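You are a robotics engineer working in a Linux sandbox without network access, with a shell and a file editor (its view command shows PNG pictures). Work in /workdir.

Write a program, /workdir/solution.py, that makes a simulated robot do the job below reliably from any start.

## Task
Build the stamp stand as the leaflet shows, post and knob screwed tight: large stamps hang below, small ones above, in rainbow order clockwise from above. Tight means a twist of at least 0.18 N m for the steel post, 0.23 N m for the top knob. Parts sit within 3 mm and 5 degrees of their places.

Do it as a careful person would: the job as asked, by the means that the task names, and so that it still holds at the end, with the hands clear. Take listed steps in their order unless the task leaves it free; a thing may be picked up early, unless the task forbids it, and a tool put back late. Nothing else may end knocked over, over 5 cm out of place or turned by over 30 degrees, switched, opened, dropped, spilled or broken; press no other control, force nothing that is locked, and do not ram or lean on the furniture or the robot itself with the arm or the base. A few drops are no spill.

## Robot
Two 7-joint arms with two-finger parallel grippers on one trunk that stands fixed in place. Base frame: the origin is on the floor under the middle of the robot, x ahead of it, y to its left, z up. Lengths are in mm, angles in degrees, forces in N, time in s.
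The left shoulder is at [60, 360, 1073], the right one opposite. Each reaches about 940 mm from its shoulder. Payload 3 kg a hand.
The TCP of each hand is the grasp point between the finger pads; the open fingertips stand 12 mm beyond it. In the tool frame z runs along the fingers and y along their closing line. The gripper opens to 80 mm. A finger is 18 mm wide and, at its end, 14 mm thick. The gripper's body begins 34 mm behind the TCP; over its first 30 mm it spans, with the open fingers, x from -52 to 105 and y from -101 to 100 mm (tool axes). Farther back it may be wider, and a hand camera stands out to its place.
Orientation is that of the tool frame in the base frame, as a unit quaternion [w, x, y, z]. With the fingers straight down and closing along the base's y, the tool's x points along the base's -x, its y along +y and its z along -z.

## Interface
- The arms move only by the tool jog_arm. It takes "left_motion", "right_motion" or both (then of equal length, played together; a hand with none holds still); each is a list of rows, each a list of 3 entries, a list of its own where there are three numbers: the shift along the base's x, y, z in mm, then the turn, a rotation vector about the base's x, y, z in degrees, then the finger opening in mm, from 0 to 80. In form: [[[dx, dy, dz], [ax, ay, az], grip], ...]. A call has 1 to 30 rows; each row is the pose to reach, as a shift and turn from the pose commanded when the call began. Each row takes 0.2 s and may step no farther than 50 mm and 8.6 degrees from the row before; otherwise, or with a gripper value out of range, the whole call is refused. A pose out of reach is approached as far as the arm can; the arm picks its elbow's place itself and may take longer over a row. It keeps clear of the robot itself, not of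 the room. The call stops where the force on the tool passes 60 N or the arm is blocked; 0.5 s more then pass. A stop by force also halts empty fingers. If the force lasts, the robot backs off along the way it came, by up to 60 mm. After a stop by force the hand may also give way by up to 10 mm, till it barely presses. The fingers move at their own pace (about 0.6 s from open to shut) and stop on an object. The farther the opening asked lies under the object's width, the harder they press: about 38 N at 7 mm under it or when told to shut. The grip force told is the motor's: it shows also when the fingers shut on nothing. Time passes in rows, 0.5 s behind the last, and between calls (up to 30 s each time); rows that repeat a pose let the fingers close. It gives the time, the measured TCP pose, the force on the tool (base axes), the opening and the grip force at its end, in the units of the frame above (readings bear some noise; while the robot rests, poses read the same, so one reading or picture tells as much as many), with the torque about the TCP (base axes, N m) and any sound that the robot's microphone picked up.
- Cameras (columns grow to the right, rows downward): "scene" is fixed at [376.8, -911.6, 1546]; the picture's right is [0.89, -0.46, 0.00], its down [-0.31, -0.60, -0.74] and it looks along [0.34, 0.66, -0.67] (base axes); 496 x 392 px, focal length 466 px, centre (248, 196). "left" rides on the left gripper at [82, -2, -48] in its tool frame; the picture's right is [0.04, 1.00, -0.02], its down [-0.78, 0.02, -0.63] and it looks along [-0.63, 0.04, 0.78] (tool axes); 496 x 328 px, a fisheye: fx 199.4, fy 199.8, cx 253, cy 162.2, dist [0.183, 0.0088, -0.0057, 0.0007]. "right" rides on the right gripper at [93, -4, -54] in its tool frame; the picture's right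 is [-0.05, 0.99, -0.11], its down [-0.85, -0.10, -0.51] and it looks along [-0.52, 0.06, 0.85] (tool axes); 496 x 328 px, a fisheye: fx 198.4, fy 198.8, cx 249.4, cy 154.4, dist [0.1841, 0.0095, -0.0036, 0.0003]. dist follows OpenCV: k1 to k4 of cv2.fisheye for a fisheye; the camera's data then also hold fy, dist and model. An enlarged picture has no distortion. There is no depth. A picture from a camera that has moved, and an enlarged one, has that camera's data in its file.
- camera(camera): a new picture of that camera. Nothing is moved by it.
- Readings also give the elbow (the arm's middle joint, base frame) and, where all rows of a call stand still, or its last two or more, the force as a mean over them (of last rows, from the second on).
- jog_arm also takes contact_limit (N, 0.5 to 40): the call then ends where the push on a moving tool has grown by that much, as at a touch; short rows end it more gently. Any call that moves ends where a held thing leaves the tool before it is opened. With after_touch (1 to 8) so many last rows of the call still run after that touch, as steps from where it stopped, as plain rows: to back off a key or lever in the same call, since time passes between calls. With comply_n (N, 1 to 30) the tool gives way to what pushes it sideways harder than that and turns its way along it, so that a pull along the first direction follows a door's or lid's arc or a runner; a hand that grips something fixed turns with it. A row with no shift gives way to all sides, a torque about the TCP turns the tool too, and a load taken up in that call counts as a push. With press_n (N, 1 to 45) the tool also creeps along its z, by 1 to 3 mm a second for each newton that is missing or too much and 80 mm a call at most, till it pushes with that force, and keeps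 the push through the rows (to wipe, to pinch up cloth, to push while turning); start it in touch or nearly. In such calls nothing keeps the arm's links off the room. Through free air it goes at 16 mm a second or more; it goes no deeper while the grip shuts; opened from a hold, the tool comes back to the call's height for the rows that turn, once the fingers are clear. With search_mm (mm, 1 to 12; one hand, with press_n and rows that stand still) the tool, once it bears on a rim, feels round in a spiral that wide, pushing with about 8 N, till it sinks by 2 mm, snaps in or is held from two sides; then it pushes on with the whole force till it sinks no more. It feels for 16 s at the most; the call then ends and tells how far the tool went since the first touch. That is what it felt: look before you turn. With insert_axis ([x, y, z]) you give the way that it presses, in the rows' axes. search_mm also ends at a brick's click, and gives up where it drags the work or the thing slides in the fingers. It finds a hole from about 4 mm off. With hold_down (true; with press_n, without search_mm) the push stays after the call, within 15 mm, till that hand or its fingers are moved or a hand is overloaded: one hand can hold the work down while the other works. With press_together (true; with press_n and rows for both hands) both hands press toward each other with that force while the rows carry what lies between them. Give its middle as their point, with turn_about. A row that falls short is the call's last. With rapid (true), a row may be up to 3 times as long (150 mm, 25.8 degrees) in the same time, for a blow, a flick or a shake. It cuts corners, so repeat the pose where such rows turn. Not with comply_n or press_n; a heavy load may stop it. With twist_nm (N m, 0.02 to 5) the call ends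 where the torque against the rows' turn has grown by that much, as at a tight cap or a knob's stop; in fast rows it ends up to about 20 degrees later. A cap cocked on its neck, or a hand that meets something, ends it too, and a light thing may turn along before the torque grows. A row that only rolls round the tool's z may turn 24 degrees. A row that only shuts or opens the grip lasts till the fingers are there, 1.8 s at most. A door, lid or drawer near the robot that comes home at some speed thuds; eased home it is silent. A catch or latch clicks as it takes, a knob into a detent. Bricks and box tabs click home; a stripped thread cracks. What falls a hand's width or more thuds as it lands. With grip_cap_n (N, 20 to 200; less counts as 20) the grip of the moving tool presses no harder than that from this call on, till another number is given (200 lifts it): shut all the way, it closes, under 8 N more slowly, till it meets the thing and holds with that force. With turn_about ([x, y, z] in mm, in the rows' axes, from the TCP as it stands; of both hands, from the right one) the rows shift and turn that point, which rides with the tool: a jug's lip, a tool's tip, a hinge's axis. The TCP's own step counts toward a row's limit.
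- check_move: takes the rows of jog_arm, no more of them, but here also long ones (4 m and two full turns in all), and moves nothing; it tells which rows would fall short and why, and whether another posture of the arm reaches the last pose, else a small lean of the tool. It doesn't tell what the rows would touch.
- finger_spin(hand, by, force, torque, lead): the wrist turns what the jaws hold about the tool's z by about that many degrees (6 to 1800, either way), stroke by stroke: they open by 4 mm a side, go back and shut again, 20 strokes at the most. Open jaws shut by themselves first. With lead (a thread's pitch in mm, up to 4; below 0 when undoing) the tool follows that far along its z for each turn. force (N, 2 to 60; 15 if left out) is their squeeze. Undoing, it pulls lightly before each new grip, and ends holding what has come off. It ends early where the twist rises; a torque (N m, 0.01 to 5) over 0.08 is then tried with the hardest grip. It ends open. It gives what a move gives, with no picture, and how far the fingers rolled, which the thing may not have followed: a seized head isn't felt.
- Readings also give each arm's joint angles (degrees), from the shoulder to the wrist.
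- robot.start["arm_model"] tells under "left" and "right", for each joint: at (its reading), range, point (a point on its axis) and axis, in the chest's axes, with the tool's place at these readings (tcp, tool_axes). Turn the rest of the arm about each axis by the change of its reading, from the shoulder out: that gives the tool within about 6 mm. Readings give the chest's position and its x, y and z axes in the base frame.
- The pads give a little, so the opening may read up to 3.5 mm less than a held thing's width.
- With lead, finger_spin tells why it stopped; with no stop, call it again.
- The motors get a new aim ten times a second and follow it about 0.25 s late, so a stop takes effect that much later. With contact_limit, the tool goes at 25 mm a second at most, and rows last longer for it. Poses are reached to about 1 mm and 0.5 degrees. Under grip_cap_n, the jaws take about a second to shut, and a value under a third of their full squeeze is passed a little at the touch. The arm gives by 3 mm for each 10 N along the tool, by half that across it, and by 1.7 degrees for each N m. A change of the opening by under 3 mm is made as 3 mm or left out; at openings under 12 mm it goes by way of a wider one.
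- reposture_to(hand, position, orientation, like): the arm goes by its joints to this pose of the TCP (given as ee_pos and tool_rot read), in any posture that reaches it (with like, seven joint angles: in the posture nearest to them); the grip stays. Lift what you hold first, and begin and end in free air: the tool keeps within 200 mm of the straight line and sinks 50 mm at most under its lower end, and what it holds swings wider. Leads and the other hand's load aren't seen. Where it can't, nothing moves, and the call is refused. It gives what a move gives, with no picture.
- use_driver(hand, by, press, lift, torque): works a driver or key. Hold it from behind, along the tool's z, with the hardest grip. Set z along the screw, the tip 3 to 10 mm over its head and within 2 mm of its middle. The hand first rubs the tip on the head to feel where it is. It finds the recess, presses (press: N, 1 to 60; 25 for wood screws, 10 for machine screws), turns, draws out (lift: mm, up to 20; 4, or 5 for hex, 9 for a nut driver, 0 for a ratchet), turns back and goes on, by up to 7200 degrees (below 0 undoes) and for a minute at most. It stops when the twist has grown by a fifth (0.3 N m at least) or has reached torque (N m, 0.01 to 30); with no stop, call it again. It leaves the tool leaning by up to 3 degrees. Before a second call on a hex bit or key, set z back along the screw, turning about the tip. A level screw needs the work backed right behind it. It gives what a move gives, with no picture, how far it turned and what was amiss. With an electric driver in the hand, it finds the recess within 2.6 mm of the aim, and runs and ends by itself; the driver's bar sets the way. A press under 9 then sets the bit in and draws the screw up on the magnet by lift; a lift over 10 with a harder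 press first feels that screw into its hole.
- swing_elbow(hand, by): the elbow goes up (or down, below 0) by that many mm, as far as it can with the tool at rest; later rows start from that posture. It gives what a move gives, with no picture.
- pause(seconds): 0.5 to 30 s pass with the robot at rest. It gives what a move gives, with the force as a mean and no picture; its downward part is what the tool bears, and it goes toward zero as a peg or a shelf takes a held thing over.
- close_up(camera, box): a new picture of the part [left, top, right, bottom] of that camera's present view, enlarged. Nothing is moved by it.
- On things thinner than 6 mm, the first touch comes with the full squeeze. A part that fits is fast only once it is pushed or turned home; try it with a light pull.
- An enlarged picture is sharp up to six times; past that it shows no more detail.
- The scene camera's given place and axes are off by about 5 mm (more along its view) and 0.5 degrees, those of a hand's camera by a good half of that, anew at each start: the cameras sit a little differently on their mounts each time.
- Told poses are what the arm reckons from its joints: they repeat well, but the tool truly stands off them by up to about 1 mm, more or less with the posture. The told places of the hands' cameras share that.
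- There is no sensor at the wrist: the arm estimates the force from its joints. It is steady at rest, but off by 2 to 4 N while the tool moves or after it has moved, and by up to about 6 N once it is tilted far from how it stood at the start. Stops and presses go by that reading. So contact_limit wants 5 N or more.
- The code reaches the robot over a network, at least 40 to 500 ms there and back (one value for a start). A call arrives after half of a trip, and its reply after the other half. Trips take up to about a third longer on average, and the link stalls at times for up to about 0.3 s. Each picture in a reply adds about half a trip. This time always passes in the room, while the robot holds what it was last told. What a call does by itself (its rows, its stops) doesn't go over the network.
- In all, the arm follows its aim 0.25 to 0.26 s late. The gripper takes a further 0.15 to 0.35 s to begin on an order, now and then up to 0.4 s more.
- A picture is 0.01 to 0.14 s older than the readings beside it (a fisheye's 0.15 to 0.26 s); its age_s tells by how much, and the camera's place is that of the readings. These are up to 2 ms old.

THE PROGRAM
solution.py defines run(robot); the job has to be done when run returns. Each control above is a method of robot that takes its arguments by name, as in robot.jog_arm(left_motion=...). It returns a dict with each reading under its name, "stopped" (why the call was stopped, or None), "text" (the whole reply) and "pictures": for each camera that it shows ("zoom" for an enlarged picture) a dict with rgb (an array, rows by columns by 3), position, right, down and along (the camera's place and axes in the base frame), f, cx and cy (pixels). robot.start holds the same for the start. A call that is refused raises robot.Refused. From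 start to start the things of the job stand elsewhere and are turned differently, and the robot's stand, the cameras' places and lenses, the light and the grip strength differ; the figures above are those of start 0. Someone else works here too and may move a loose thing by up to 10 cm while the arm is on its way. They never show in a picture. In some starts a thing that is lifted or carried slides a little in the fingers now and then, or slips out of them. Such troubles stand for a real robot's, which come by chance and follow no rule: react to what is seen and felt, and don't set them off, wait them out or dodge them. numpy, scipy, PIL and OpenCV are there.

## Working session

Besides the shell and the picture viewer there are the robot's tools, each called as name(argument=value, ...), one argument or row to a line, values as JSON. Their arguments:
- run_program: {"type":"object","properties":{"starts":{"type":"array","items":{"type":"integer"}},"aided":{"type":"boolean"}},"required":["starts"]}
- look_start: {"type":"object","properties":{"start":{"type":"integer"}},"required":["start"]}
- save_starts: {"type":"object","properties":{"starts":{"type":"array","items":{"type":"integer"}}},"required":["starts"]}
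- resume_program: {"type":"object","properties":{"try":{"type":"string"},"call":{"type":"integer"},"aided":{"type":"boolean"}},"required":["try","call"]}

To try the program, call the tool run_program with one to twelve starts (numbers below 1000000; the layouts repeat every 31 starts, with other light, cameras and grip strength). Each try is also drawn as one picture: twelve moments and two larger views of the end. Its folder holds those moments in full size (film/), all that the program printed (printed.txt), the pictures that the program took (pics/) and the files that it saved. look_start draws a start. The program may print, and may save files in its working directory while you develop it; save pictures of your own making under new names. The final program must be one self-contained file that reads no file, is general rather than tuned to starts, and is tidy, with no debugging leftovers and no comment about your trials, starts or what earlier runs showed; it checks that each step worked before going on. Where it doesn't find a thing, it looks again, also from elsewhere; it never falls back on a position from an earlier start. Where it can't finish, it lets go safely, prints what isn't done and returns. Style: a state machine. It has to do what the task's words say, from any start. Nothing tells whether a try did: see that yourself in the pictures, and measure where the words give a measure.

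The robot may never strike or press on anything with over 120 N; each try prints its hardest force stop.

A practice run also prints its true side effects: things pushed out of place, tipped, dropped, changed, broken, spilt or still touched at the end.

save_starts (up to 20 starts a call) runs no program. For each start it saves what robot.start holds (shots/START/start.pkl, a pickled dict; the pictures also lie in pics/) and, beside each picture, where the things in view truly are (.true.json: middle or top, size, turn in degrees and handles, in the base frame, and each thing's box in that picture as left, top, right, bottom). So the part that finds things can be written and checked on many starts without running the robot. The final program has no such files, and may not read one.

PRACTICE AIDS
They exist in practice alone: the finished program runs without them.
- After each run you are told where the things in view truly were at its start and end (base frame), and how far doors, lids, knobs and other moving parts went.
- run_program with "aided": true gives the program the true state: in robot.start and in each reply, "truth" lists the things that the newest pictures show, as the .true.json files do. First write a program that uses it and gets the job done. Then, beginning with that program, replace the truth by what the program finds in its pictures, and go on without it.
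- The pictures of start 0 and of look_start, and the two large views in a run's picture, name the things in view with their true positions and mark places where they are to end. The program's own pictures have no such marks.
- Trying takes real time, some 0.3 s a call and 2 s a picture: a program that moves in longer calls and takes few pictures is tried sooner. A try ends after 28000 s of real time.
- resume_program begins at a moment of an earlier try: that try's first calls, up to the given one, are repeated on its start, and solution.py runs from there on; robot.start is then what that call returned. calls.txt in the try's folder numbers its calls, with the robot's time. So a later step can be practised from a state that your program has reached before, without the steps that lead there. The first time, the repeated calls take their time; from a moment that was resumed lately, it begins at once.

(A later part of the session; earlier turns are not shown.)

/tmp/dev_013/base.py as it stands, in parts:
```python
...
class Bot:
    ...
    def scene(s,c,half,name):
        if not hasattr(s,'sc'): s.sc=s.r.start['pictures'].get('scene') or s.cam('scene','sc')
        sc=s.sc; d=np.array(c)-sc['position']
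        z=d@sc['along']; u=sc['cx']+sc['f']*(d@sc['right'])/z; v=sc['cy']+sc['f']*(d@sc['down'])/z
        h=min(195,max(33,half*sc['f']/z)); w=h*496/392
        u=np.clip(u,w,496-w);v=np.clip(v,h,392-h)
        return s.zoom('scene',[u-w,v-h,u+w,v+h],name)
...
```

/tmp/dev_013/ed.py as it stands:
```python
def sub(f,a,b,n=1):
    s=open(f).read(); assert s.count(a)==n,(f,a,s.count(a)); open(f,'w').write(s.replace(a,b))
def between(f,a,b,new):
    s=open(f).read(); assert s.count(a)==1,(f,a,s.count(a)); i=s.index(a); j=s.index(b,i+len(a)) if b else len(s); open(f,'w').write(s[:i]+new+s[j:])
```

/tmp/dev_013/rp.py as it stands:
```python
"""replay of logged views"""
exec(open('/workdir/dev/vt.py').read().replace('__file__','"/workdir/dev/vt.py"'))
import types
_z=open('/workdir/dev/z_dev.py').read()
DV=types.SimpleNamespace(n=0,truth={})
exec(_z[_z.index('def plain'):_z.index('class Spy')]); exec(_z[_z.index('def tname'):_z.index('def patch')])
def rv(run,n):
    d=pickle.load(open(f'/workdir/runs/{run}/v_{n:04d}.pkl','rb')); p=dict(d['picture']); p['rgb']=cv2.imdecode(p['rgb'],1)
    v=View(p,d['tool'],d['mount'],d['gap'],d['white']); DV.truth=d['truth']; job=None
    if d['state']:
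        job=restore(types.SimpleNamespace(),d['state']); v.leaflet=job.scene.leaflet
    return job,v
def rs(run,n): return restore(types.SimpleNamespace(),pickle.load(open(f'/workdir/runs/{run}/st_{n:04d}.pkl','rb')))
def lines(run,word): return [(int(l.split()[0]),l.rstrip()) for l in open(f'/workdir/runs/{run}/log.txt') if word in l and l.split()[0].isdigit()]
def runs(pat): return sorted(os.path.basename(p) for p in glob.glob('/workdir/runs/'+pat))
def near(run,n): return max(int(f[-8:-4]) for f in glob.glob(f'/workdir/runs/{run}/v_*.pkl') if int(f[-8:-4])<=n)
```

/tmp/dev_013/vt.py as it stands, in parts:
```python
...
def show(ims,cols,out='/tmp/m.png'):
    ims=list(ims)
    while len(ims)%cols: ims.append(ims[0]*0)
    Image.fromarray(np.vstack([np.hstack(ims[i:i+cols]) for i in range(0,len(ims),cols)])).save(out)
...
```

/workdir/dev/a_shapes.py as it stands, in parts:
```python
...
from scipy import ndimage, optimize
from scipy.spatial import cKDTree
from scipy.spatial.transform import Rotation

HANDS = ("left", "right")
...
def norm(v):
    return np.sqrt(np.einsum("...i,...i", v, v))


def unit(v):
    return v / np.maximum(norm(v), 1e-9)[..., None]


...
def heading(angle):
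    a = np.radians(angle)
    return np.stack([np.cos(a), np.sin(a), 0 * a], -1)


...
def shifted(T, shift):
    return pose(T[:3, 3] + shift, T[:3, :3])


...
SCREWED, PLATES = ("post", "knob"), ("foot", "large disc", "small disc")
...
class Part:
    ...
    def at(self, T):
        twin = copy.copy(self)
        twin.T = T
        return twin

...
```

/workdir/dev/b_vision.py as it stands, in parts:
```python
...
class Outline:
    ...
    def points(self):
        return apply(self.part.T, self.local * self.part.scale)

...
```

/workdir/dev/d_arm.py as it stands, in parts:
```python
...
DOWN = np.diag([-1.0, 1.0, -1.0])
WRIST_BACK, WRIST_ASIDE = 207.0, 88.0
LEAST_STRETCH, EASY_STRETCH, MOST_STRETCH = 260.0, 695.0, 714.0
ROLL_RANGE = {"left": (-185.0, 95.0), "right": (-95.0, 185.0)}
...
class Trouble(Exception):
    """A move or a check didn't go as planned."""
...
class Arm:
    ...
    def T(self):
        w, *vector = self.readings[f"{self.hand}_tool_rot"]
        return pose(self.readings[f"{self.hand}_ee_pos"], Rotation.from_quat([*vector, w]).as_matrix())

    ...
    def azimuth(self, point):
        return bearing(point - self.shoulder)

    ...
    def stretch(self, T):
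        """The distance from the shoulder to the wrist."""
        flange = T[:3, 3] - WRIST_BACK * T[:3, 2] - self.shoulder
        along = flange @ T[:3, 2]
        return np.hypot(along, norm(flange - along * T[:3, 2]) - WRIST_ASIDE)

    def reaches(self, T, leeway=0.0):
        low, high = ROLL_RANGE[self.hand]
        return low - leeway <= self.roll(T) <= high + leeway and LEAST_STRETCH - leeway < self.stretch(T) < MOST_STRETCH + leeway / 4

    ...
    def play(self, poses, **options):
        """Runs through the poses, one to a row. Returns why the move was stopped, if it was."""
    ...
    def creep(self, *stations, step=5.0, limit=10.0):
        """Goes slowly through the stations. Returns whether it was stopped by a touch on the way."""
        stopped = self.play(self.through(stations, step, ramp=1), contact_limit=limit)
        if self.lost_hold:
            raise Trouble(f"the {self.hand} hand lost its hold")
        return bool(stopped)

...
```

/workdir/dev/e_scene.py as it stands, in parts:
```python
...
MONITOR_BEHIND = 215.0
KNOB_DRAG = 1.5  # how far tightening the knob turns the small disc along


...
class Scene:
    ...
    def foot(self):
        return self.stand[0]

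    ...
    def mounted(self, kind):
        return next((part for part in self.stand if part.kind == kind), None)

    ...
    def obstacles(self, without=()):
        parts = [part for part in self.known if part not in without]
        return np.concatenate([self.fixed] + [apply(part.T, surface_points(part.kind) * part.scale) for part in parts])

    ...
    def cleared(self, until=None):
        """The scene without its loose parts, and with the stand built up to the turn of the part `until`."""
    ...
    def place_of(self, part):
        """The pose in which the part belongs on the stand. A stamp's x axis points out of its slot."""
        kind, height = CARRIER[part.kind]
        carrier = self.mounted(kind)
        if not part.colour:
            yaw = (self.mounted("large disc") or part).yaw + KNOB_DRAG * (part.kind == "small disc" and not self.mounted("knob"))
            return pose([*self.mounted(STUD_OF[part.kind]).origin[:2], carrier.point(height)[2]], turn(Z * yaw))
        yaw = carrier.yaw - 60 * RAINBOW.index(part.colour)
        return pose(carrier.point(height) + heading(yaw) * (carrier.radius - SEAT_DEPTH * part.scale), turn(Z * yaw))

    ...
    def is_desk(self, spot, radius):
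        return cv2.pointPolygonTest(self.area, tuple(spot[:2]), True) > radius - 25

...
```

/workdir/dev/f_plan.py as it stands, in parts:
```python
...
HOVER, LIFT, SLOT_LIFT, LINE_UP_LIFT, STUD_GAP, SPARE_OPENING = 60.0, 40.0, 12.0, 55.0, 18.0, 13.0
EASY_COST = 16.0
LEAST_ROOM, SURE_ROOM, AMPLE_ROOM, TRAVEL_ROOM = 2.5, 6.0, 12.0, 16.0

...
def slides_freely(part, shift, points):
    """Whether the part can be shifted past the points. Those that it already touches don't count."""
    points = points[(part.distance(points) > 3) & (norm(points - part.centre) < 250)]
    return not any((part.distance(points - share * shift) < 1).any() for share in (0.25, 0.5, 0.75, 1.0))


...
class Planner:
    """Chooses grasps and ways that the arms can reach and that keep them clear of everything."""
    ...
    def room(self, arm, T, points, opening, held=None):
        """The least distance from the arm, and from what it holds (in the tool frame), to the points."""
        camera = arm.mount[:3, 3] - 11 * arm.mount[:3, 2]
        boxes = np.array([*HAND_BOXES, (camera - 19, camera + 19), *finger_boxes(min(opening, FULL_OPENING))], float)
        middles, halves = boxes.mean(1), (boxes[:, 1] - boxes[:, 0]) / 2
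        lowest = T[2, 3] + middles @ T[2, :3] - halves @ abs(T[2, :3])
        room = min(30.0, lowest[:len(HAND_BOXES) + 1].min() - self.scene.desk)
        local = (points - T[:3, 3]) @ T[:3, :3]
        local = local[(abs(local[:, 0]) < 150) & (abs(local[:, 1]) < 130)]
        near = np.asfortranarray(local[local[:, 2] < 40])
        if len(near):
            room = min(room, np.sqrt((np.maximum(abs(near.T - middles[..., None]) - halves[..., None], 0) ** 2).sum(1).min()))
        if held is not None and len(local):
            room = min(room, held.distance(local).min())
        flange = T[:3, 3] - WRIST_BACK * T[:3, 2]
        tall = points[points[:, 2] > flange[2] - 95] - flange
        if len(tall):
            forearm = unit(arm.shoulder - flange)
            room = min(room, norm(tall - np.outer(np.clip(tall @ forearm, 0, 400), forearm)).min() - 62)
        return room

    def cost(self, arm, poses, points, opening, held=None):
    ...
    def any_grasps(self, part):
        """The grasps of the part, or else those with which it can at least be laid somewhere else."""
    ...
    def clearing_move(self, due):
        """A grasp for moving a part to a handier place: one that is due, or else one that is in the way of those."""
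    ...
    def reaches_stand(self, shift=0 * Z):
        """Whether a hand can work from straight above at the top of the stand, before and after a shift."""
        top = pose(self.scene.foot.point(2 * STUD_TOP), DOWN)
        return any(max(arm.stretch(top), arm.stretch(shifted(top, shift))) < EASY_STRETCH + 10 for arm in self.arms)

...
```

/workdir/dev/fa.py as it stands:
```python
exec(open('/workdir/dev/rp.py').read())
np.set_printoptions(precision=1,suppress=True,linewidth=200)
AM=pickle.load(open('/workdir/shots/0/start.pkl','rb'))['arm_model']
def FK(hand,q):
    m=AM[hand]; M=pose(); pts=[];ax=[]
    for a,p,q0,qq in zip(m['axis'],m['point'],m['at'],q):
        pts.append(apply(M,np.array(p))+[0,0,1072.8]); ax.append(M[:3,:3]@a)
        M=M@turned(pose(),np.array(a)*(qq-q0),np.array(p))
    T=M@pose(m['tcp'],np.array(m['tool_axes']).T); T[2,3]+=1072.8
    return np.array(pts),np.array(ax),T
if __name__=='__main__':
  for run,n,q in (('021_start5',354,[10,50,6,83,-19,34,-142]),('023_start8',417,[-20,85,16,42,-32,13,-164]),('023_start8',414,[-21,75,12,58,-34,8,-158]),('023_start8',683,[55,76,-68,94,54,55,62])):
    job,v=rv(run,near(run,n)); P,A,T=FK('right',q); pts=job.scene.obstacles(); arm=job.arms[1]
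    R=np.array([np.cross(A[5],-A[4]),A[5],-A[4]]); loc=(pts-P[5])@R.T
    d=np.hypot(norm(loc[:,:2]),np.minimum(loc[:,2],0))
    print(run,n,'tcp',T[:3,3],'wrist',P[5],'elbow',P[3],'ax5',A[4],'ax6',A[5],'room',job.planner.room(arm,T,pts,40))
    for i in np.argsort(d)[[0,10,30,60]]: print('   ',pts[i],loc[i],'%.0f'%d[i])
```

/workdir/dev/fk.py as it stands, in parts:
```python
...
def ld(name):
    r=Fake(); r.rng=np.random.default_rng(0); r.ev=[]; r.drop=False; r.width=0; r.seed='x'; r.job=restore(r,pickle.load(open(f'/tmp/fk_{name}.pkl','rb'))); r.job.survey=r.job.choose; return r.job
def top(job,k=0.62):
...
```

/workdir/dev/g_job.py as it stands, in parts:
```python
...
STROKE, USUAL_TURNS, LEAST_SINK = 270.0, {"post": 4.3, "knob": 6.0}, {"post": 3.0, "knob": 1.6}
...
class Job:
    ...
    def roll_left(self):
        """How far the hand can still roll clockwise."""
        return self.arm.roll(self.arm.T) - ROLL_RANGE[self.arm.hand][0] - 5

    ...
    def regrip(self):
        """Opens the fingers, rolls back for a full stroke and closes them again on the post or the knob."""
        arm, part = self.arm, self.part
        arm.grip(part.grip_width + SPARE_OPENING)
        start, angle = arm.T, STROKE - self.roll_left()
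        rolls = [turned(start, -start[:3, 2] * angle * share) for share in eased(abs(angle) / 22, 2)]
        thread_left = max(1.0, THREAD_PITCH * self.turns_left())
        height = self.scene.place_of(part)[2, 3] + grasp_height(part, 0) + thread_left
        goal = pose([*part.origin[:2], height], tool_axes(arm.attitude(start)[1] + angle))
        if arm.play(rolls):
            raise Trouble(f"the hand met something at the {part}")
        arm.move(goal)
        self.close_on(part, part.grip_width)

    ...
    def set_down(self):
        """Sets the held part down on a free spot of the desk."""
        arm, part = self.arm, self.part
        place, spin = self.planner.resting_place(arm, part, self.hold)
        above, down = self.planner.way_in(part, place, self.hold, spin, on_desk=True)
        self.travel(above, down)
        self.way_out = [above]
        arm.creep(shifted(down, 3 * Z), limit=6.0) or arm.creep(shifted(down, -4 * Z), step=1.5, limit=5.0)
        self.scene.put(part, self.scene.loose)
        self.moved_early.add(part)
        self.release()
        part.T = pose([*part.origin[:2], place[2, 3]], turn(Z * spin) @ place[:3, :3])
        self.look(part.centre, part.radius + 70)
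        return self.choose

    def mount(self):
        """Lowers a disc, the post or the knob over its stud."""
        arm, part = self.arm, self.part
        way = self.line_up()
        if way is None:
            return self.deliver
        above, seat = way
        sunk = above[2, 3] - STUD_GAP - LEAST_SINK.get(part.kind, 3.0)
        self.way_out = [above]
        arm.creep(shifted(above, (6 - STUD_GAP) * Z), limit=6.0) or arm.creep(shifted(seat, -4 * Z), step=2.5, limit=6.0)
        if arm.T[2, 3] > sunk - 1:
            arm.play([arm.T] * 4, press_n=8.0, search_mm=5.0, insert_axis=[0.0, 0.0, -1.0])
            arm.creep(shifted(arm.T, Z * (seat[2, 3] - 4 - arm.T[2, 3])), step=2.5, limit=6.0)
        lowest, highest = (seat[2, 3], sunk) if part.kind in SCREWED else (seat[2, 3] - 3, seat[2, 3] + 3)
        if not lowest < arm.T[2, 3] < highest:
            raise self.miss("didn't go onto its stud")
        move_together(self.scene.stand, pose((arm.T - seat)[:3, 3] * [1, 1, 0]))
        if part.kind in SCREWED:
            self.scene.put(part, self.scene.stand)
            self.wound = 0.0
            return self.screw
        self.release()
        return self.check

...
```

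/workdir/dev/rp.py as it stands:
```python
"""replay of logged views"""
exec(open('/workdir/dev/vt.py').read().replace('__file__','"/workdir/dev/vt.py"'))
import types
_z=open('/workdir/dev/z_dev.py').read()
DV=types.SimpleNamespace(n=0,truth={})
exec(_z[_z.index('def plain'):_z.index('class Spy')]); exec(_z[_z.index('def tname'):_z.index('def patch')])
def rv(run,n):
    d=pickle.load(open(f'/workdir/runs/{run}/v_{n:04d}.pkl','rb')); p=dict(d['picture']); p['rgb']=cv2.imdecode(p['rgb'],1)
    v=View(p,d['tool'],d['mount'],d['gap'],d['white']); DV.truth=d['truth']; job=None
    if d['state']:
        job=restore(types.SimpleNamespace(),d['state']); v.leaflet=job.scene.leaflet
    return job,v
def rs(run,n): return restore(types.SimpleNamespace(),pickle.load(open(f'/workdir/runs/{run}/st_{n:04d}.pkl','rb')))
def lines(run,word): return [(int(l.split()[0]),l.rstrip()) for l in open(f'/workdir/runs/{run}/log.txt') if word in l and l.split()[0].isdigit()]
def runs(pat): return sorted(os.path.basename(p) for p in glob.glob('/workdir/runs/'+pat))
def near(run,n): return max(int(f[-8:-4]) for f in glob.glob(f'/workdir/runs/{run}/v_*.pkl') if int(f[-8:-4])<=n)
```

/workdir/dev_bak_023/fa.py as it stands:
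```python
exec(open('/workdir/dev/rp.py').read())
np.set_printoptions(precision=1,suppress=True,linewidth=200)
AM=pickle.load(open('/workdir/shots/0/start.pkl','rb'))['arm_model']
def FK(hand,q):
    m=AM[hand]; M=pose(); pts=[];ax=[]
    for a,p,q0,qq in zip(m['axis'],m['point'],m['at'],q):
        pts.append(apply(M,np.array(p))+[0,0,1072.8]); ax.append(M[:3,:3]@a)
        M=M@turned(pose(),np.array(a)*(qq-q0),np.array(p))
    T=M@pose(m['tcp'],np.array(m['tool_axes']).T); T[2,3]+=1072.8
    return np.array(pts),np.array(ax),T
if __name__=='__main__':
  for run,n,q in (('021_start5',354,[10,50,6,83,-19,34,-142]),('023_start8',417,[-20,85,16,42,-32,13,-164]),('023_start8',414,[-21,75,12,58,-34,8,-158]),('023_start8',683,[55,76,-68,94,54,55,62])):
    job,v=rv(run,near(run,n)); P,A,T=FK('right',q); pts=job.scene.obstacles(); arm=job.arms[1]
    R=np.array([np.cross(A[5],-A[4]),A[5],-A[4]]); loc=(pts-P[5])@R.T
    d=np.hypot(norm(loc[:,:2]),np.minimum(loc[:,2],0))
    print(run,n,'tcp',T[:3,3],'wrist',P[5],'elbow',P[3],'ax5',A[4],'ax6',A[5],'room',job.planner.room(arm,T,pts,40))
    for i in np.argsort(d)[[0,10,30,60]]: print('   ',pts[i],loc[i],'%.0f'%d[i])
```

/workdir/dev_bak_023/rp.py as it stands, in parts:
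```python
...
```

```bash
cd /workdir/dev; W=220 ./lg 023_start5 121 134 a;  W=220 ./lg 023_start31 85 96 a; for r in ../runs/023*; do grep -A9 "MOUNT large disc" $r/log.txt | grep -E "contact_limit|press_n|way" | tail -3 | cut -c1-150; echo; done | head -50
```

```text
 123 172 . l 5 (cl 10) [600.3,132.3,778] F [2,1.4,-0.5] Mz 0.11 gap 43.6 0.1 q [-14 42 36 115 -41 36 27] 
 124 173 . l 1 [600.2,132.3,778] F [2.5,1.6,-0.1] Mz 0.16 gap 29.2 46.8 q [-14 42 35 115 -41 36 27] 
 125 175 . l 5 [599.9,132.9,818.2] F [0.3,1,-1.8] Mz 0.13 gap 29.2 46.4 q [-16 38 39 117 -37 39 24] 
 127 176 hold large disc 0.87 tcp shift [-0.5 -0.3 1.6] rot [ 0. -0.8 -0.8] err [-0.8 -0.6 -0.1] tilt 0 yaw -4.0 dyaw -0.4
 127 176 DELIVER large disc left
 127 176 MOUNT large disc left
 129 179 . l 11 [655.5,-62.1,911.4] F [0.1,-1.2,-1.7] Mz 0.15 gap 29.2 47.0 q [ 6 51 42 77 -36 66 17] 
 131 180 hold large disc 0.90 tcp shift [-0.3 0.3 0.4] rot [-0. 0.7 0.1] err [-1.1 -0.1 -1.2] tilt 1 yaw -17.0 dyaw 0.1
 131 180 way [array([655.1,-61.7,912.4]),array([655.1,-61.7,864.4])]
 132 182 . l 3 (cl 6) [654.8,-62.1,900.4] F [2.3,-0.9,-1.7] Mz 0.22 gap 29.2 47.2 q [ 6 52 42 79 -36 63 17] 
 133 184 ! l 16 (cl 6) [655.3,-61.7,887.2] F [0.3,0.3,-1.7] Mz 0.23 gap 29.2 46.6 q [ 6 52 41 79 -36 62 17] stopped in row 7: force
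 133 184 TROUBLE Trouble("the large disc didnt go onto its stud")
 133 184 RECOVER large disc left
 134 185 . l 4 [655.8,-61.9,912.4] F [1.6,0.9,-2.1] Mz 0.18 gap 29.2 46.8 q [ 6 51 42 78 -35 65 16] 
 85 138 . l 5 (cl 10) [551.1,105.3,770.2] F [0.6,0.2,1.4] Mz 0.22 gap 42.0 0.1 q [-16 42 40 121 -50 35 34] 
 86 140 . l 1 [550.7,105.1,770.1] F [1,0.9,1.9] Mz 0.0 gap 26.2 65.4 q [-16 43 40 121 -50 35 33] 
 87 142 . l 5 [550.6,105.3,809.8] F [1.3,-1.7,-4.3] Mz 0.23 gap 26.2 65.4 q [-20 38 46 123 -46 38 31] 
 89 143 hold large disc 0.98 tcp shift [ 0.3 -0.2 -0.3] rot [ 0.1 -0.3 -6.2] err [-1.5 0. 0. ] tilt 0 yaw -50.0 dyaw -0.1
 89 143 DELIVER large disc left
 89 143 MOUNT large disc left
 91 147 . l 11 [662.7,-41.8,894.1] F [0,-0.3,-2.5] Mz 0.05 gap 26.2 65.0 q [ 1 53 46 80 -40 64 19] 
 93 148 hold large disc 0.95 tcp shift [ 0. -0. -0.] rot [-0. 0. 0.] err [-0.8 -0.3 -0. ] tilt 0 yaw -56.0 dyaw -0.6
 93 148 way [array([662.9,-42.3,893.8]),array([662.9,-42.3,848.4])]
 94 150 . l 3 (cl 6) [662,-42.7,881.9] F [0.5,-1.1,-1.8] Mz -0.01 gap 26.2 65.1 q [ 1 55 46 80 -42 64 20] 
 95 153 ! l 16 (cl 6) [662.6,-41.7,862.7] F [-0.5,-1.2,-0.8] Mz 0.19 gap 26.2 64.7 q [ 2 56 45 80 -42 62 21] stopped in row 10: force; the 
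 95 153 TROUBLE Trouble("the large disc didnt go onto its stud")
 95 153 RECOVER large disc left
 96 154 . l 4 [663.2,-42.6,893.8] F [1.3,-1.7,-3.7] Mz 0.08 gap 26.2 65.5 q [ 1 54 46 79 -40 65 20] 
  92   138   way [array([817.2, 174.1, 890.7]), array([817.2, 174.1, 844.9])]
  93   140     . l 3 ('contact_limit', 6.0) [817.7, 173.7, 878.3] F [0.8, -0.2, -2.6] Mz -0.04 gap 28.6 54.2 q [-14  59  43  73 -45  54  22]  
  94   144     ! l 15 ('contact_limit', 6.0) [816.9, 174.3, 844.2] F [-2.2, 1.7, -0.5] Mz -0.02 gap 28.6 54.3 q [-14  62  41  72 -46  51  23] stopped 

 111   165   way [array([ 649.2, -198.2,  880.3]), array([ 649.2, -198.2,  835.8])]
 112   166     . r 3 ('contact_limit', 6.0) [649.7, -197.8, 868.4] F [-0.7, -1.2, 0.2] Mz 0.04 gap 25.2 59.5 q [ -8  29  24 113 -18  41  12]  
 113   170     ! r 15 ('contact_limit', 6.0) [649.5, -198.9, 835.8] F [-2.3, -1.2, 0.4] Mz 0.17 gap 25.2 58.8 q [ -8  33  24 113 -21  38  14] stopped 

  96   151     ! l 16 ('contact_limit', 6.0) [635.9, -50.2, 872.9] F [-0.9, -0.5, -1.5] Mz 0.06 gap 27.2 54.5 q [  9  47  33  87 -29  55  10] stopped 
  97   155     ! l 4 ('press_n', 8.0) ('search_mm', 5.0) ('insert_axis', [0.0, 0.0, -1.0]) [635.5, -50.5, 846.6] F [-1.1, -1.8, -0.4] Mz 0.08 gap 27.2
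  98   157     ! l 2 ('contact_limit', 6.0) [635.4, -50.6, 846.6] F [-1.1, -2.3, -1.5] Mz 0.04 gap 27.2 54.4 q [ 10  49  32  87 -30  53  11] stopped i

  93   128   way [array([709.1, -41. , 898.3]), array([709.1, -41. , 851.9])]
  94   129     . l 3 ('contact_limit', 6.0) [709.1, -41.5, 886.7] F [-0.5, 2.5, -1.1] Mz 0.02 gap 27.1 61.1 q [  0  56  45  78 -46  53  22]  
  95   134     ! l 16 ('contact_limit', 6.0) [709.2, -41.1, 851.4] F [0.6, 2.2, 0.5] Mz -0.13 gap 27.1 61.6 q [  0  59  44  78 -49  50  24] stopped in

  95   135     ! l 16 ('contact_limit', 6.0) [640.5, -47.7, 887.9] F [0.3, 1.7, -3.9] Mz -0.13 gap 28.8 65.9 q [  7  46  36  86 -31  57  22] stopped i
  96   140     ! l 4 ('press_n', 8.0) ('search_mm', 5.0) ('insert_axis', [0.0, 0.0, -1.0]) [640.0, -46.5, 859.6] F [-0.2, 0.2, -2.0] Mz -0.09 gap 28.8
  97   141     ! l 2 ('contact_limit', 6.0) [640.0, -46.4, 859.6] F [0.2, -0.2, -2.3] Mz -0.09 gap 28.8 65.6 q [  8  49  35  86 -31  55  22] stopped i

  93   139   way [array([ 624.9, -115.6,  906.4]), array([ 624.9, -115.6,  858.1])]
  94   141     . l 3 ('contact_limit', 6.0) [625.3, -115.7, 894.4] F [1.8, 0.6, -2.8] Mz 0.07 gap 31.3 54.7 q [ 18  50  31  76 -26  61  13]  
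  95   146     ! l 17 ('contact_limit', 6.0) [625.0, -115.3, 857.8] F [1.7, 0.1, -2.6] Mz 0.21 gap 31.3 55.5 q [ 18  53  31  76 -29  58  14] stopped i

 127   196     ! l 15 ('contact_limit', 6.0) [662.8, -41.8, 873.7] F [0.4, -0.5, -2.2] Mz 0.12 gap 26.2 65.0 q [  1  55  45  81 -41  62  23] stopped i
 128   202     ! l 4 ('press_n', 8.0) ('search_mm', 5.0) ('insert_axis', [0.0, 0.0, -1.0]) [660.1, -40.9, 848.1] F [0.4, -1.0, -1.0] Mz -0.01 gap 26.2
 129   203     ! l 2 ('contact_limit', 6.0) [660.7, -41.3, 848.0] F [0.3, -0.2, -1.8] Mz -0.05 gap 26.2 64.7 q [  2  56  43  82 -42  58  23] stopped i

 103   128   way [array([ 512. , -200. ,  901.5]), array([ 512. , -200. ,  853.2])]
 104   129     . l 3 ('contact_limit', 6.0) [511.7, -199.5, 889.7] F [1.8, 0.4, 1.0] Mz 0.09 gap 29.0 54.9 q [ 33  44  23  84 -19  56  15]  
 105   133     ! l 17 ('contact_limit', 6.0) [511.4, -200.5, 853.1] F [2.4, 2.1, 1.5] Mz 0.0 gap 29.0 55.0 q [ 34  47  22  84 -20  53  16] stopped in 

 164   219   way [array([655.2, -61.4, 912.8]), array([655.2, -61.4, 864.9])]
 165   221     . l 3 ('contact_limit', 6.0) [655.7, -62.2, 900.5] F [0.7, -0.3, -1.4] Mz 0.19 gap 29.2 47.1 q [  7  51  41  79 -35  63  16]  
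 166   225     ! l 16 ('contact_limit', 6.0) [655.1, -61.4, 864.3] F [1.3, 0.0, 0.1] Mz 0.23 gap 29.2 46.6 q [  7  54  39  80 -36  59  17] stopped in 

  94   133     ! l 16 ('contact_limit', 6.0) [710.6, -58.1, 877.8] F [0.1, 0.3, -1.0] Mz 0.11 gap 27.6 50.5 q [  2  59  46  75 -47  54  20] stopped in
  95   138     ! l 4 ('press_n', 8.0) ('search_mm', 5.0) ('insert_axis', [0.0, 0.0, -1.0]) [710.8, -57.0, 849.9] F [0.8, 0.2, -1.0] Mz 0.2 gap 27.6 51
  96   139     ! l 2 ('contact_limit', 6.0) [710.8, -57.2, 849.9] F [1.0, 0.0, -1.0] Mz 0.15 gap 27.6 51.1 q [  3  61  43  75 -48  51  21] stopped in 

  92   118   way [array([679.2, -67.3, 899.9]), array([679.2, -67.3, 854.6])]
  93   119     . r 3 ('contact_limit', 6.0) [679.9, -67.1, 888.3] F [0.3, -1.8, -1.9] Mz 0.13 gap 27.5 49.7 q [-110  -54  122   91   50   63  -24]  
  94   123     ! r 16 ('contact_limit', 6.0) [679.0, -67.1, 854.8] F [0.7, -1.7, -2.4] Mz 0.23 gap 27.5 49.9 q [-111  -57  124   92   52   61  -25] st

 113   165   way [array([ 723.5, -109.5,  897.8]), array([ 723.5, -109.5,  850.6])]
 114   167     . r 3 ('contact_limit', 6.0) [723.6, -109.6, 885.9] F [-1.1, -0.5, -2.9] Mz 0.06 gap 29.0 60.3 q [  7  42  18  87 -14  54  13]  
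 115   171     ! r 16 ('contact_limit', 6.0) [723.4, -109.3, 850.5] F [0.1, 0.7, -3.7] Mz 0.03 gap 29.0 60.4 q [  7  45  17  87 -15  50  14] stopped i
```

```bash
cd /workdir/dev; cat > /tmp/p.py <<'E'
from ed import *
sub('e_scene.py',"KNOB_DRAG = 1.5  # how far tightening the knob turns the small disc along\n","")
sub('e_scene.py',""".yaw + KNOB_DRAG * (part.kind == "small disc" and not self.mounted("knob"))""",".yaw")
between('g_job.py',"        sunk = above[2, 3] - STUD_GAP","        if not lowest < arm.T",'''        sunk = above[2, 3] - STUD_GAP - LEAST_SINK.get(part.kind, 3.0)
        lowest, highest = (seat[2, 3], sunk) if part.kind in SCREWED else (seat[2, 3] - 3, seat[2, 3] + 3)
        self.way_out = [above]
        if not arm.creep(shifted(above, (6 - STUD_GAP) * Z), limit=6.0):
            arm.creep(shifted(seat, -4 * Z), step=2.5, limit=6.0)
        for feel_for_hole in (True, False, False):
            if feel_for_hole and arm.T[2, 3] > sunk - 1:
                arm.play([arm.T] * 4, press_n=8.0, search_mm=5.0, insert_axis=[0.0, 0.0, -1.0])
            elif not highest <= arm.T[2, 3] < sunk:
                break
            arm.creep(shifted(arm.T, Z * (seat[2, 3] - 4 - arm.T[2, 3])), step=2.5, limit=6.0)
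''')
sub('g_job.py',"""        arm.creep(shifted(down, 3 * Z), limit=6.0) or arm.creep(shifted(down, -4 * Z), step=1.5, limit=5.0)
""","""        if not arm.creep(shifted(down, 3 * Z), limit=6.0):
            arm.creep(shifted(down, -4 * Z), step=1.5, limit=5.0)
""")
sub('g_job.py',"""        start, angle = arm.T, STROKE - self.roll_left()
""","""        if norm((arm.T - part.T)[:2, 3]) > 5.5:
            raise Trouble(f"the stand has shifted under the {part}")
        start, angle = arm.T, STROKE - self.roll_left()
""")
sub('d_arm.py',"""WRIST_BACK, WRIST_ASIDE = 207.0, 88.0
""","""WRIST_BACK, WRIST_ASIDE, LIMB_LENGTH, LIMB_RADIUS = 207.0, 88.0, 362.0, 60.0
FOREARM_BALLS = ((0, 0), (0, 75), (70, 0), (70, 60), (140, 20), (210, 0), (280, 0))  # from the wrist: toward the elbow, to the left
""")
sub('d_arm.py',"""    def reaches(self, T, leeway=0.0):
""",'''    def forearm(self, T, swivels):
        """The middles of balls that fill the wrist and the forearm, with the elbow swung from the top by each swivel."""
        axis = T[:3, 2]
        flange = T[:3, 3] - WRIST_BACK * axis
        bend = np.sqrt(max(0.0, LIMB_LENGTH ** 2 - self.stretch(T) ** 2 / 4))
        elbow = 0.6 * self.shoulder + 0.4 * flange + bend * heading(swivels)[:, :2] @ [Z, heading(self.azimuth(flange) + 90)]
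        aside = unit(elbow - flange - np.outer((elbow - flange) @ axis, axis))
        wrist = flange + WRIST_ASIDE * aside
        return wrist[:, None] + FOREARM_BALLS @ np.stack([unit(elbow - wrist), np.cross(axis, aside)], 1)

    def reaches(self, T, leeway=0.0):
''')
between('f_plan.py',"        flange = T[:3, 3] - WRIST_BACK * T[:3, 2]\n        tall","        return room\n",'''        wrist_height = T[2, 3] - WRIST_BACK * T[2, 2] - 1.3 * WRIST_ASIDE * norm(T[:2, 2])
        tall = points[points[:, 2] > wrist_height - LIMB_RADIUS - 40]
        tall = tall[norm(tall - arm.shoulder) < arm.stretch(T) + 2 * LIMB_RADIUS]
        if len(tall):
            usual, *swung = (cdist(balls, tall).min() - LIMB_RADIUS for balls in arm.forearm(T, ELBOW_SWIVELS))
            room = min(room, usual, max(min(swung), self.least_room + 0.5))
''')
sub('f_plan.py',"EASY_COST = 16.0\n","ELBOW_SWIVELS = (0, -45, 45)  # the arm picks its elbow's place; the first one must be clear, the others had better be\nEASY_COST = 16.0\n")
sub('a_shapes.py',"from scipy.spatial import cKDTree\n","from scipy.spatial import cKDTree\nfrom scipy.spatial.distance import cdist\n")
E
PYTHONPATH=. python3 /tmp/p.py; python3 fa.py | grep room | sed 's/tcp.*room/room/'; cat fk.py | head -100
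```

```text
021_start5 354 room -18.667165579900853
023_start8 417 room -13.216611249358799
023_start8 414 room 6.1157112673292175
023_start8 683 room 26.95894258818082
"""offline planner test: fk.py first last [pdrop] [v]"""
exec(open('/workdir/dev/rp.py').read())
import time,traceback
BASE=[r for r in runs('01[123]_start*') if glob.glob(f'/workdir/runs/{r}/st_*')]
BASE=list({r.split('_')[1]:r for r in BASE}.values())
class Fake:
    class Refused(Exception): pass
    def set(s,h,T):
        q=np.roll(Rotation.from_matrix(T[:3,:3]).as_quat(),1); return {h+'_ee_pos':T[:3,3].copy(),h+'_tool_rot':q,'stopped':None}
    def check_move(s,**k): return {'text':'every row is in reach'}
    def reposture_to(s,hand,position,orientation,like):
        s.ev.append('repost'); return {hand+'_ee_pos':position,hand+'_tool_rot':orientation,'stopped':None,hand+'_joint angles':[0]*7}
    def jog_arm(s,**k):
        job=s.job; h='left' if 'left_motion' in k else 'right'; arm=job.arms[HANDS.index(h)]; rows=k[h+'_motion']
        prev=[np.zeros(3)]*2
        for r in rows:
            assert norm(np.subtract(r[0],prev[0]))<=50,'row mm'
            d=turn_vector(turn(r[1])@turn(prev[1]).T); assert norm(d)<=8.6 or norm(d)<=24 and abs(unit(d)@arm.T[:3,2])>0.99,('row deg',d); prev=r
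        row=rows[-1]; stop=None
        if job.hold is not None and s.state in('hang','set_down','mount') and s.drop and 'contact_limit' not in k and row[2]==0:
            row=rows[s.rng.integers(min(len(rows),10))]; stop='the held thing left the tool'; s.drop=False; s.ev.append('DROP '+short(job.part))
        T=pose(arm.T[:3,3]+row[0],turn(row[1])@arm.T[:3,:3])
        if job.hold is not None and 'contact_limit' in k:
            p=job.part.at(T@job.hold)
            gap=p.lowest-job.scene.desk if s.state=='set_down' else p.origin[2]-job.scene.place_of(job.part)[2,3]-6*(p.kind in SCREWED)
            if gap<0: T=shifted(T,-gap*Z); stop='force'
        return {**s.set(h,T),h+'_finger_gap':row[2] or s.width,'stopped':stop}
def short(p): return str(p).replace('large ','L').replace('small ','S').replace(' stamp','')
def free(sc,p,gap):
    pts=sc.obstacles([q for q in sc.known if str(q)==str(p)]); loc=apply(inverse(sc.leaflet),p.centre)
    return min(norm(p.centre-[60,y,1073]) for y in(360,-360))<945 and p.distance(sc.fixed).min()>1.6*gap and p.distance(pts).min()>gap and not(loc[0]>-p.radius-gap and abs(loc[1])<195) and cv2.pointPolygonTest(sc.area,tuple(p.centre[:2]),True)>-25 and all(q.distance(p.centre)>5 for q in sc.known if str(q)!=str(p))
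def look(job,*a,**k):
    sc,rng=job.scene,job.robot.rng; sc.stand_known=True
    for p in list(sc.missing):
        for i in range(999):
            Ts=resting_poses(p,True); q=p.at(shifted(Ts[rng.integers(len(Ts))],[*(p.origin[:2]+rng.normal(0,55,2)),sc.desk]))
            if free(sc,q,1): break
        p.T=q.T; p.only_seen_from=None; sc.put(p,sc.loose)
Job.look=look
def fos(sc,p,v): p.T=sc.place_of(p); return True
Scene.find_on_stand=fos; Scene.follow_lower_tier=lambda *a:None
class Outline:
    def __init__(s,*a): s.share=0
def close_on(job,part,width): job.robot.width=width; job.arm.grip(0); job.robot.drop=job.robot.rng.random()<PD*(part.kind not in PLATES)
Job.close_on=close_on
_st=Job.stroke
Job.stroke=lambda job,a,*r,**k:(1.0,True) if k and job.turns_left()<0 else _st(job,a,*r,**k)
def state(n):
    old=getattr(Job,n)
    def new(job):
        r=job.robot; r.state=n
        if V: print(n,job.part,job.arm.hand,job.arm.T[:3,3])
        if n in('set_down','move_stand'): r.ev.append(('turn' if job.stand_turn else 'SHIFT') if n[0]=='m' else 'relay '+short(job.part))
        try: return old(job)
        except Trouble as e:
            r.ev.append('!'+str(e).replace('the ',''))
            if V: print('   ',e)
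            if r.ev.count(r.ev[-1])==1: pickle.dump(plain(job),open(f"/tmp/fk_{r.seed}_{len({x for x in r.ev if x[0]=='!'})}.pkl",'wb'))
            if V==2: raise SystemExit(job)
            raise
    setattr(Job,n,new)
for n in 'choose fetch deliver set_down mount hang check move_stand remeasure inspect finish screw'.split(): state(n)
def make(seed):
    rng=np.random.default_rng(seed); run=BASE[seed%len(BASE)]; r=Fake(); r.rng=rng; r.seed=seed; r.ev=[]; r.drop=False; r.width=0
    for f in sorted(glob.glob(f'/workdir/runs/{run}/st_*')):
        d=pickle.load(open(f,'rb'))
        if d['scene']['area'] is not None: break
    job=r.job=restore(r,d); job.survey=job.choose; sc=job.scene; r.run=run
    st=[p for p in sc.loose if p.colour]
    for p,T in zip(st,[st[i].T for i in rng.permutation(12)]): p.T=T
    for p in sc.loose:
        if p.kind=='post': continue
        for i in range(30):
            q=p.at(turned(shifted(p.T,heading(rng.uniform(0,360))*rng.uniform(0,70)),Z*rng.uniform(0,360)))
            if free(sc,q,14): p.T=q.T; break
    return job
def ld(name):
    r=Fake(); r.rng=np.random.default_rng(0); r.ev=[]; r.drop=False; r.width=0; r.seed='x'; r.job=restore(r,pickle.load(open(f'/tmp/fk_{name}.pkl','rb'))); r.job.survey=r.job.choose; return r.job
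def top(job,k=0.62):
    sc=job.scene; im=np.full((int(760*k),int(1000*k),3),255,np.uint8); P=lambda p:(int((350-p[1])*k),int((1060-p[0])*k))
    C=dict(red=(255,0,0),orange=(255,140,0),yellow=(210,210,0),green=(0,170,0),blue=(0,0,255),purple=(160,0,200))
    for p in sc.fixed: cv2.circle(im,P(p),1,(190,190,190),-1)
    cv2.polylines(im,[np.array([P(p[0]) for p in sc.area])],True,(200,220,255))
    for q in sc.known+job.held():
        for p in apply(q.T,surface_points(q.kind)*q.scale): cv2.circle(im,P(p),1,C.get(q.colour,(0,0,0)),-1)
    for a in job.arms: cv2.circle(im,P(a.shoulder),int(790*k),(255,200,200)); cv2.drawMarker(im,P(a.T[:3,3]),(255,0,255))
    return im
PD=0; V=0
if __name__=='__main__':
    PD=float(sys.argv[3]); V=len(sys.argv)>4
    for seed in range(int(sys.argv[1]),int(sys.argv[2])):
        job=make(seed); t=time.time()
        try:
            with contextlib.redirect_stdout(sys.stdout if V else None): job.run()
        except Exception: traceback.print_exc()
        print(seed,job.robot.run[9:],'FAIL' if job.undone() else 'ok','%.0fs'%(time.time()-t),', '.join(k+(f' x{n}' if n>1 else '') for k,n in collections.Counter(job.robot.ev).items()),flush=True)
```

```bash
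cd /workdir/dev; sed -i 's/ELBOW_SWIVELS = (0, -45, 45)/ELBOW_SWIVELS = (0, -65, 65)/' f_plan.py;  python3 fa.py | grep room | sed 's/tcp.*room/room/'; time ./fks 0 24 0.1; sort -t' ' -k4 -n /tmp/a.txt /tmp/b.txt | tail -5 | cut -c1-200
```

```text
021_start5 354 room -18.667165579900853
023_start8 417 room -13.216611249358799
023_start8 414 room 3.0
023_start8 683 room 11.76077886004596
0 12 ok 29s DROP Lpurple, !right hand lost its hold x2, turn x2, SHIFT, relay Sred x2, DROP Sred, relay Lpurple
2 0 FAIL 99s DROP post x3, !left hand lost its hold x2, relay post x3, !right hand lost its hold x2, turn, DROP Lgreen, relay Lgreen, !small green stamp can't be gripped x20
3 1 ok 25s DROP Lred, !right hand lost its hold x2, relay Lred, relay Sgreen, DROP Sred, relay Sred
4 10 ok 27s relay knob x2, DROP Lgreen, !left hand lost its hold x2, turn x3, relay Lgreen, DROP knob, relay Sgreen
5 4 ok 28s DROP Lred, !right hand lost its hold, SHIFT, relay Sorange, relay Sgreen, relay Lred, turn, DROP knob, !left hand lost its hold
6 5 ok 23s relay Sorange, repost, relay knob, turn x2, DROP Lyellow, !right hand lost its hold x2, relay Lyellow, DROP Spurple, relay Spurple
7 7 ok 25s relay knob, DROP Lgreen, !right hand lost its hold, turn, relay Lgreen
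8 8 ok 22s turn x2, DROP Sblue, !right hand lost its hold
10 2 ok 28s turn, DROP Lyellow, !right hand lost its hold, SHIFT, relay Lyellow
12 3 ok 31s DROP Lgreen, !right hand lost its hold x4, turn x2, relay Spurple, relay Lgreen, DROP Syellow x3, SHIFT, relay Syellow x2
13 0 ok 24s DROP Lorange, !right hand lost its hold, turn x3, relay Lorange
14 1 ok 29s DROP Lred, !right hand lost its hold x5, DROP Lorange, DROP Lyellow, DROP Lpurple, relay Lpurple, relay Lyellow, relay Lorange, relay Sgreen, relay Lred, relay Syellow, DROP Spurple, relay Spurple, turn
16 4 ok 22s DROP post, !left hand lost its hold x2, DROP Syellow, relay Syellow
17 5 ok 23s relay Sred x2, repost, DROP Lpurple, !right hand lost its hold x3, relay Sgreen x3, relay Sblue, relay Lpurple, DROP Sgreen x2
18 7 ok 29s relay knob, DROP Lorange, !right hand lost its hold x4, relay Lred x2, turn x2, DROP Lred x2, relay Sblue, DROP Sgreen, relay Sgreen
19 8 ok 21s relay knob, DROP Lpurple, !right hand lost its hold, turn x2, relay Lpurple
20 14 ok 23s DROP post, !left hand lost its hold, relay post, turn x2
21 2 ok 31s relay Sblue, DROP Lpurple x2, !right hand lost its hold, turn x3, relay Lpurple x2, !left hand lost its hold
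22 12 ok 22s DROP Sred, !right hand lost its hold, relay Sred, turn
ok: 23 of 24
14 1 ok 29s DROP Lred, !right hand lost its hold x5, DROP Lorange, DROP Lyellow, DROP Lpurple, relay Lpurple, relay Lyellow, relay Lorange, relay Sgreen, relay Lred, relay Syellow, DROP Spurple, relay
18 7 ok 29s relay knob, DROP Lorange, !right hand lost its hold x4, relay Lred x2, turn x2, DROP Lred x2, relay Sblue, DROP Sgreen, relay Sgreen
12 3 ok 31s DROP Lgreen, !right hand lost its hold x4, turn x2, relay Spurple, relay Lgreen, DROP Syellow x3, SHIFT, relay Syellow x2
21 2 ok 31s relay Sblue, DROP Lpurple x2, !right hand lost its hold, turn x3, relay Lpurple x2, !left hand lost its hold
2 0 FAIL 99s DROP post x3, !left hand lost its hold x2, relay post x3, !right hand lost its hold x2, turn, DROP Lgreen, relay Lgreen, !small green stamp can't be gripped x20
real	6m19.771s
user	11m17.208s
sys	0m0.287s
```

```bash
cd /workdir/dev; ./mk STOP_TIME=2200; ls -t /tmp/fk_2_*; cat > /tmp/q.py <<'E'
__name__='x'; exec(open('/workdir/dev/fk.py').read())
np.set_printoptions(precision=1,suppress=True)
job=ld('2_3'); show([top(job,0.9)],1); sc=job.scene; pl=job.planner
print(sc.foot.origin,[(str(p),p.origin,p.upright) for p in sc.loose])
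p=sc.loose[0]
un=Planner(sc.cleared(),job.arms); print(len(un.any_grasps(p)))
e=copy.copy(sc); e.stand=[]; un=Planner(e,job.arms); print([(g.arm.hand,g.tilt,round(g.cost,1)) for g in un.any_grasps(p)])
points=sc.obstacles(sc.stand)
for length, angle in itertools.product((50, 90, 130), range(0, 360, 20)):
    shift=length*heading(angle); later=Planner(copy.copy(sc),job.arms); later.scene.stand=[q.at(shifted(q.T,shift)) for q in sc.stand]
    a=(sc.is_desk(sc.foot.origin+shift,sc.foot.radius),pl.reaches_stand(shift),all(slides_freely(q,shift*1.1,points) for q in sc.stand))
    if all(a): print(length,angle,bool(later.clearing_move([p])))
E
python3 /tmp/q.py
```

```text
/tmp/fk_2_3.pkl
/tmp/fk_2_2.pkl
/tmp/fk_2_1.pkl
[660.  -44.9 752.5] [('small green stamp', array([ 950.7, -285.4,  752.5]), np.True_)]
0
[]
50 60 False
50 80 False
50 100 False
50 120 False
50 140 False
50 160 False
50 180 False
50 200 False
50 220 False
50 240 False
50 260 False
50 280 False
50 300 False
50 320 False
50 340 False
90 80 False
90 100 False
90 120 False
90 140 False
90 160 False
90 180 False
90 200 False
90 220 False
90 240 False
90 260 False
90 280 False
90 300 False
130 100 False
130 120 False
130 140 False
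130 160 False
130 220 False
130 240 False
130 260 False
130 280 False
130 300 False
```

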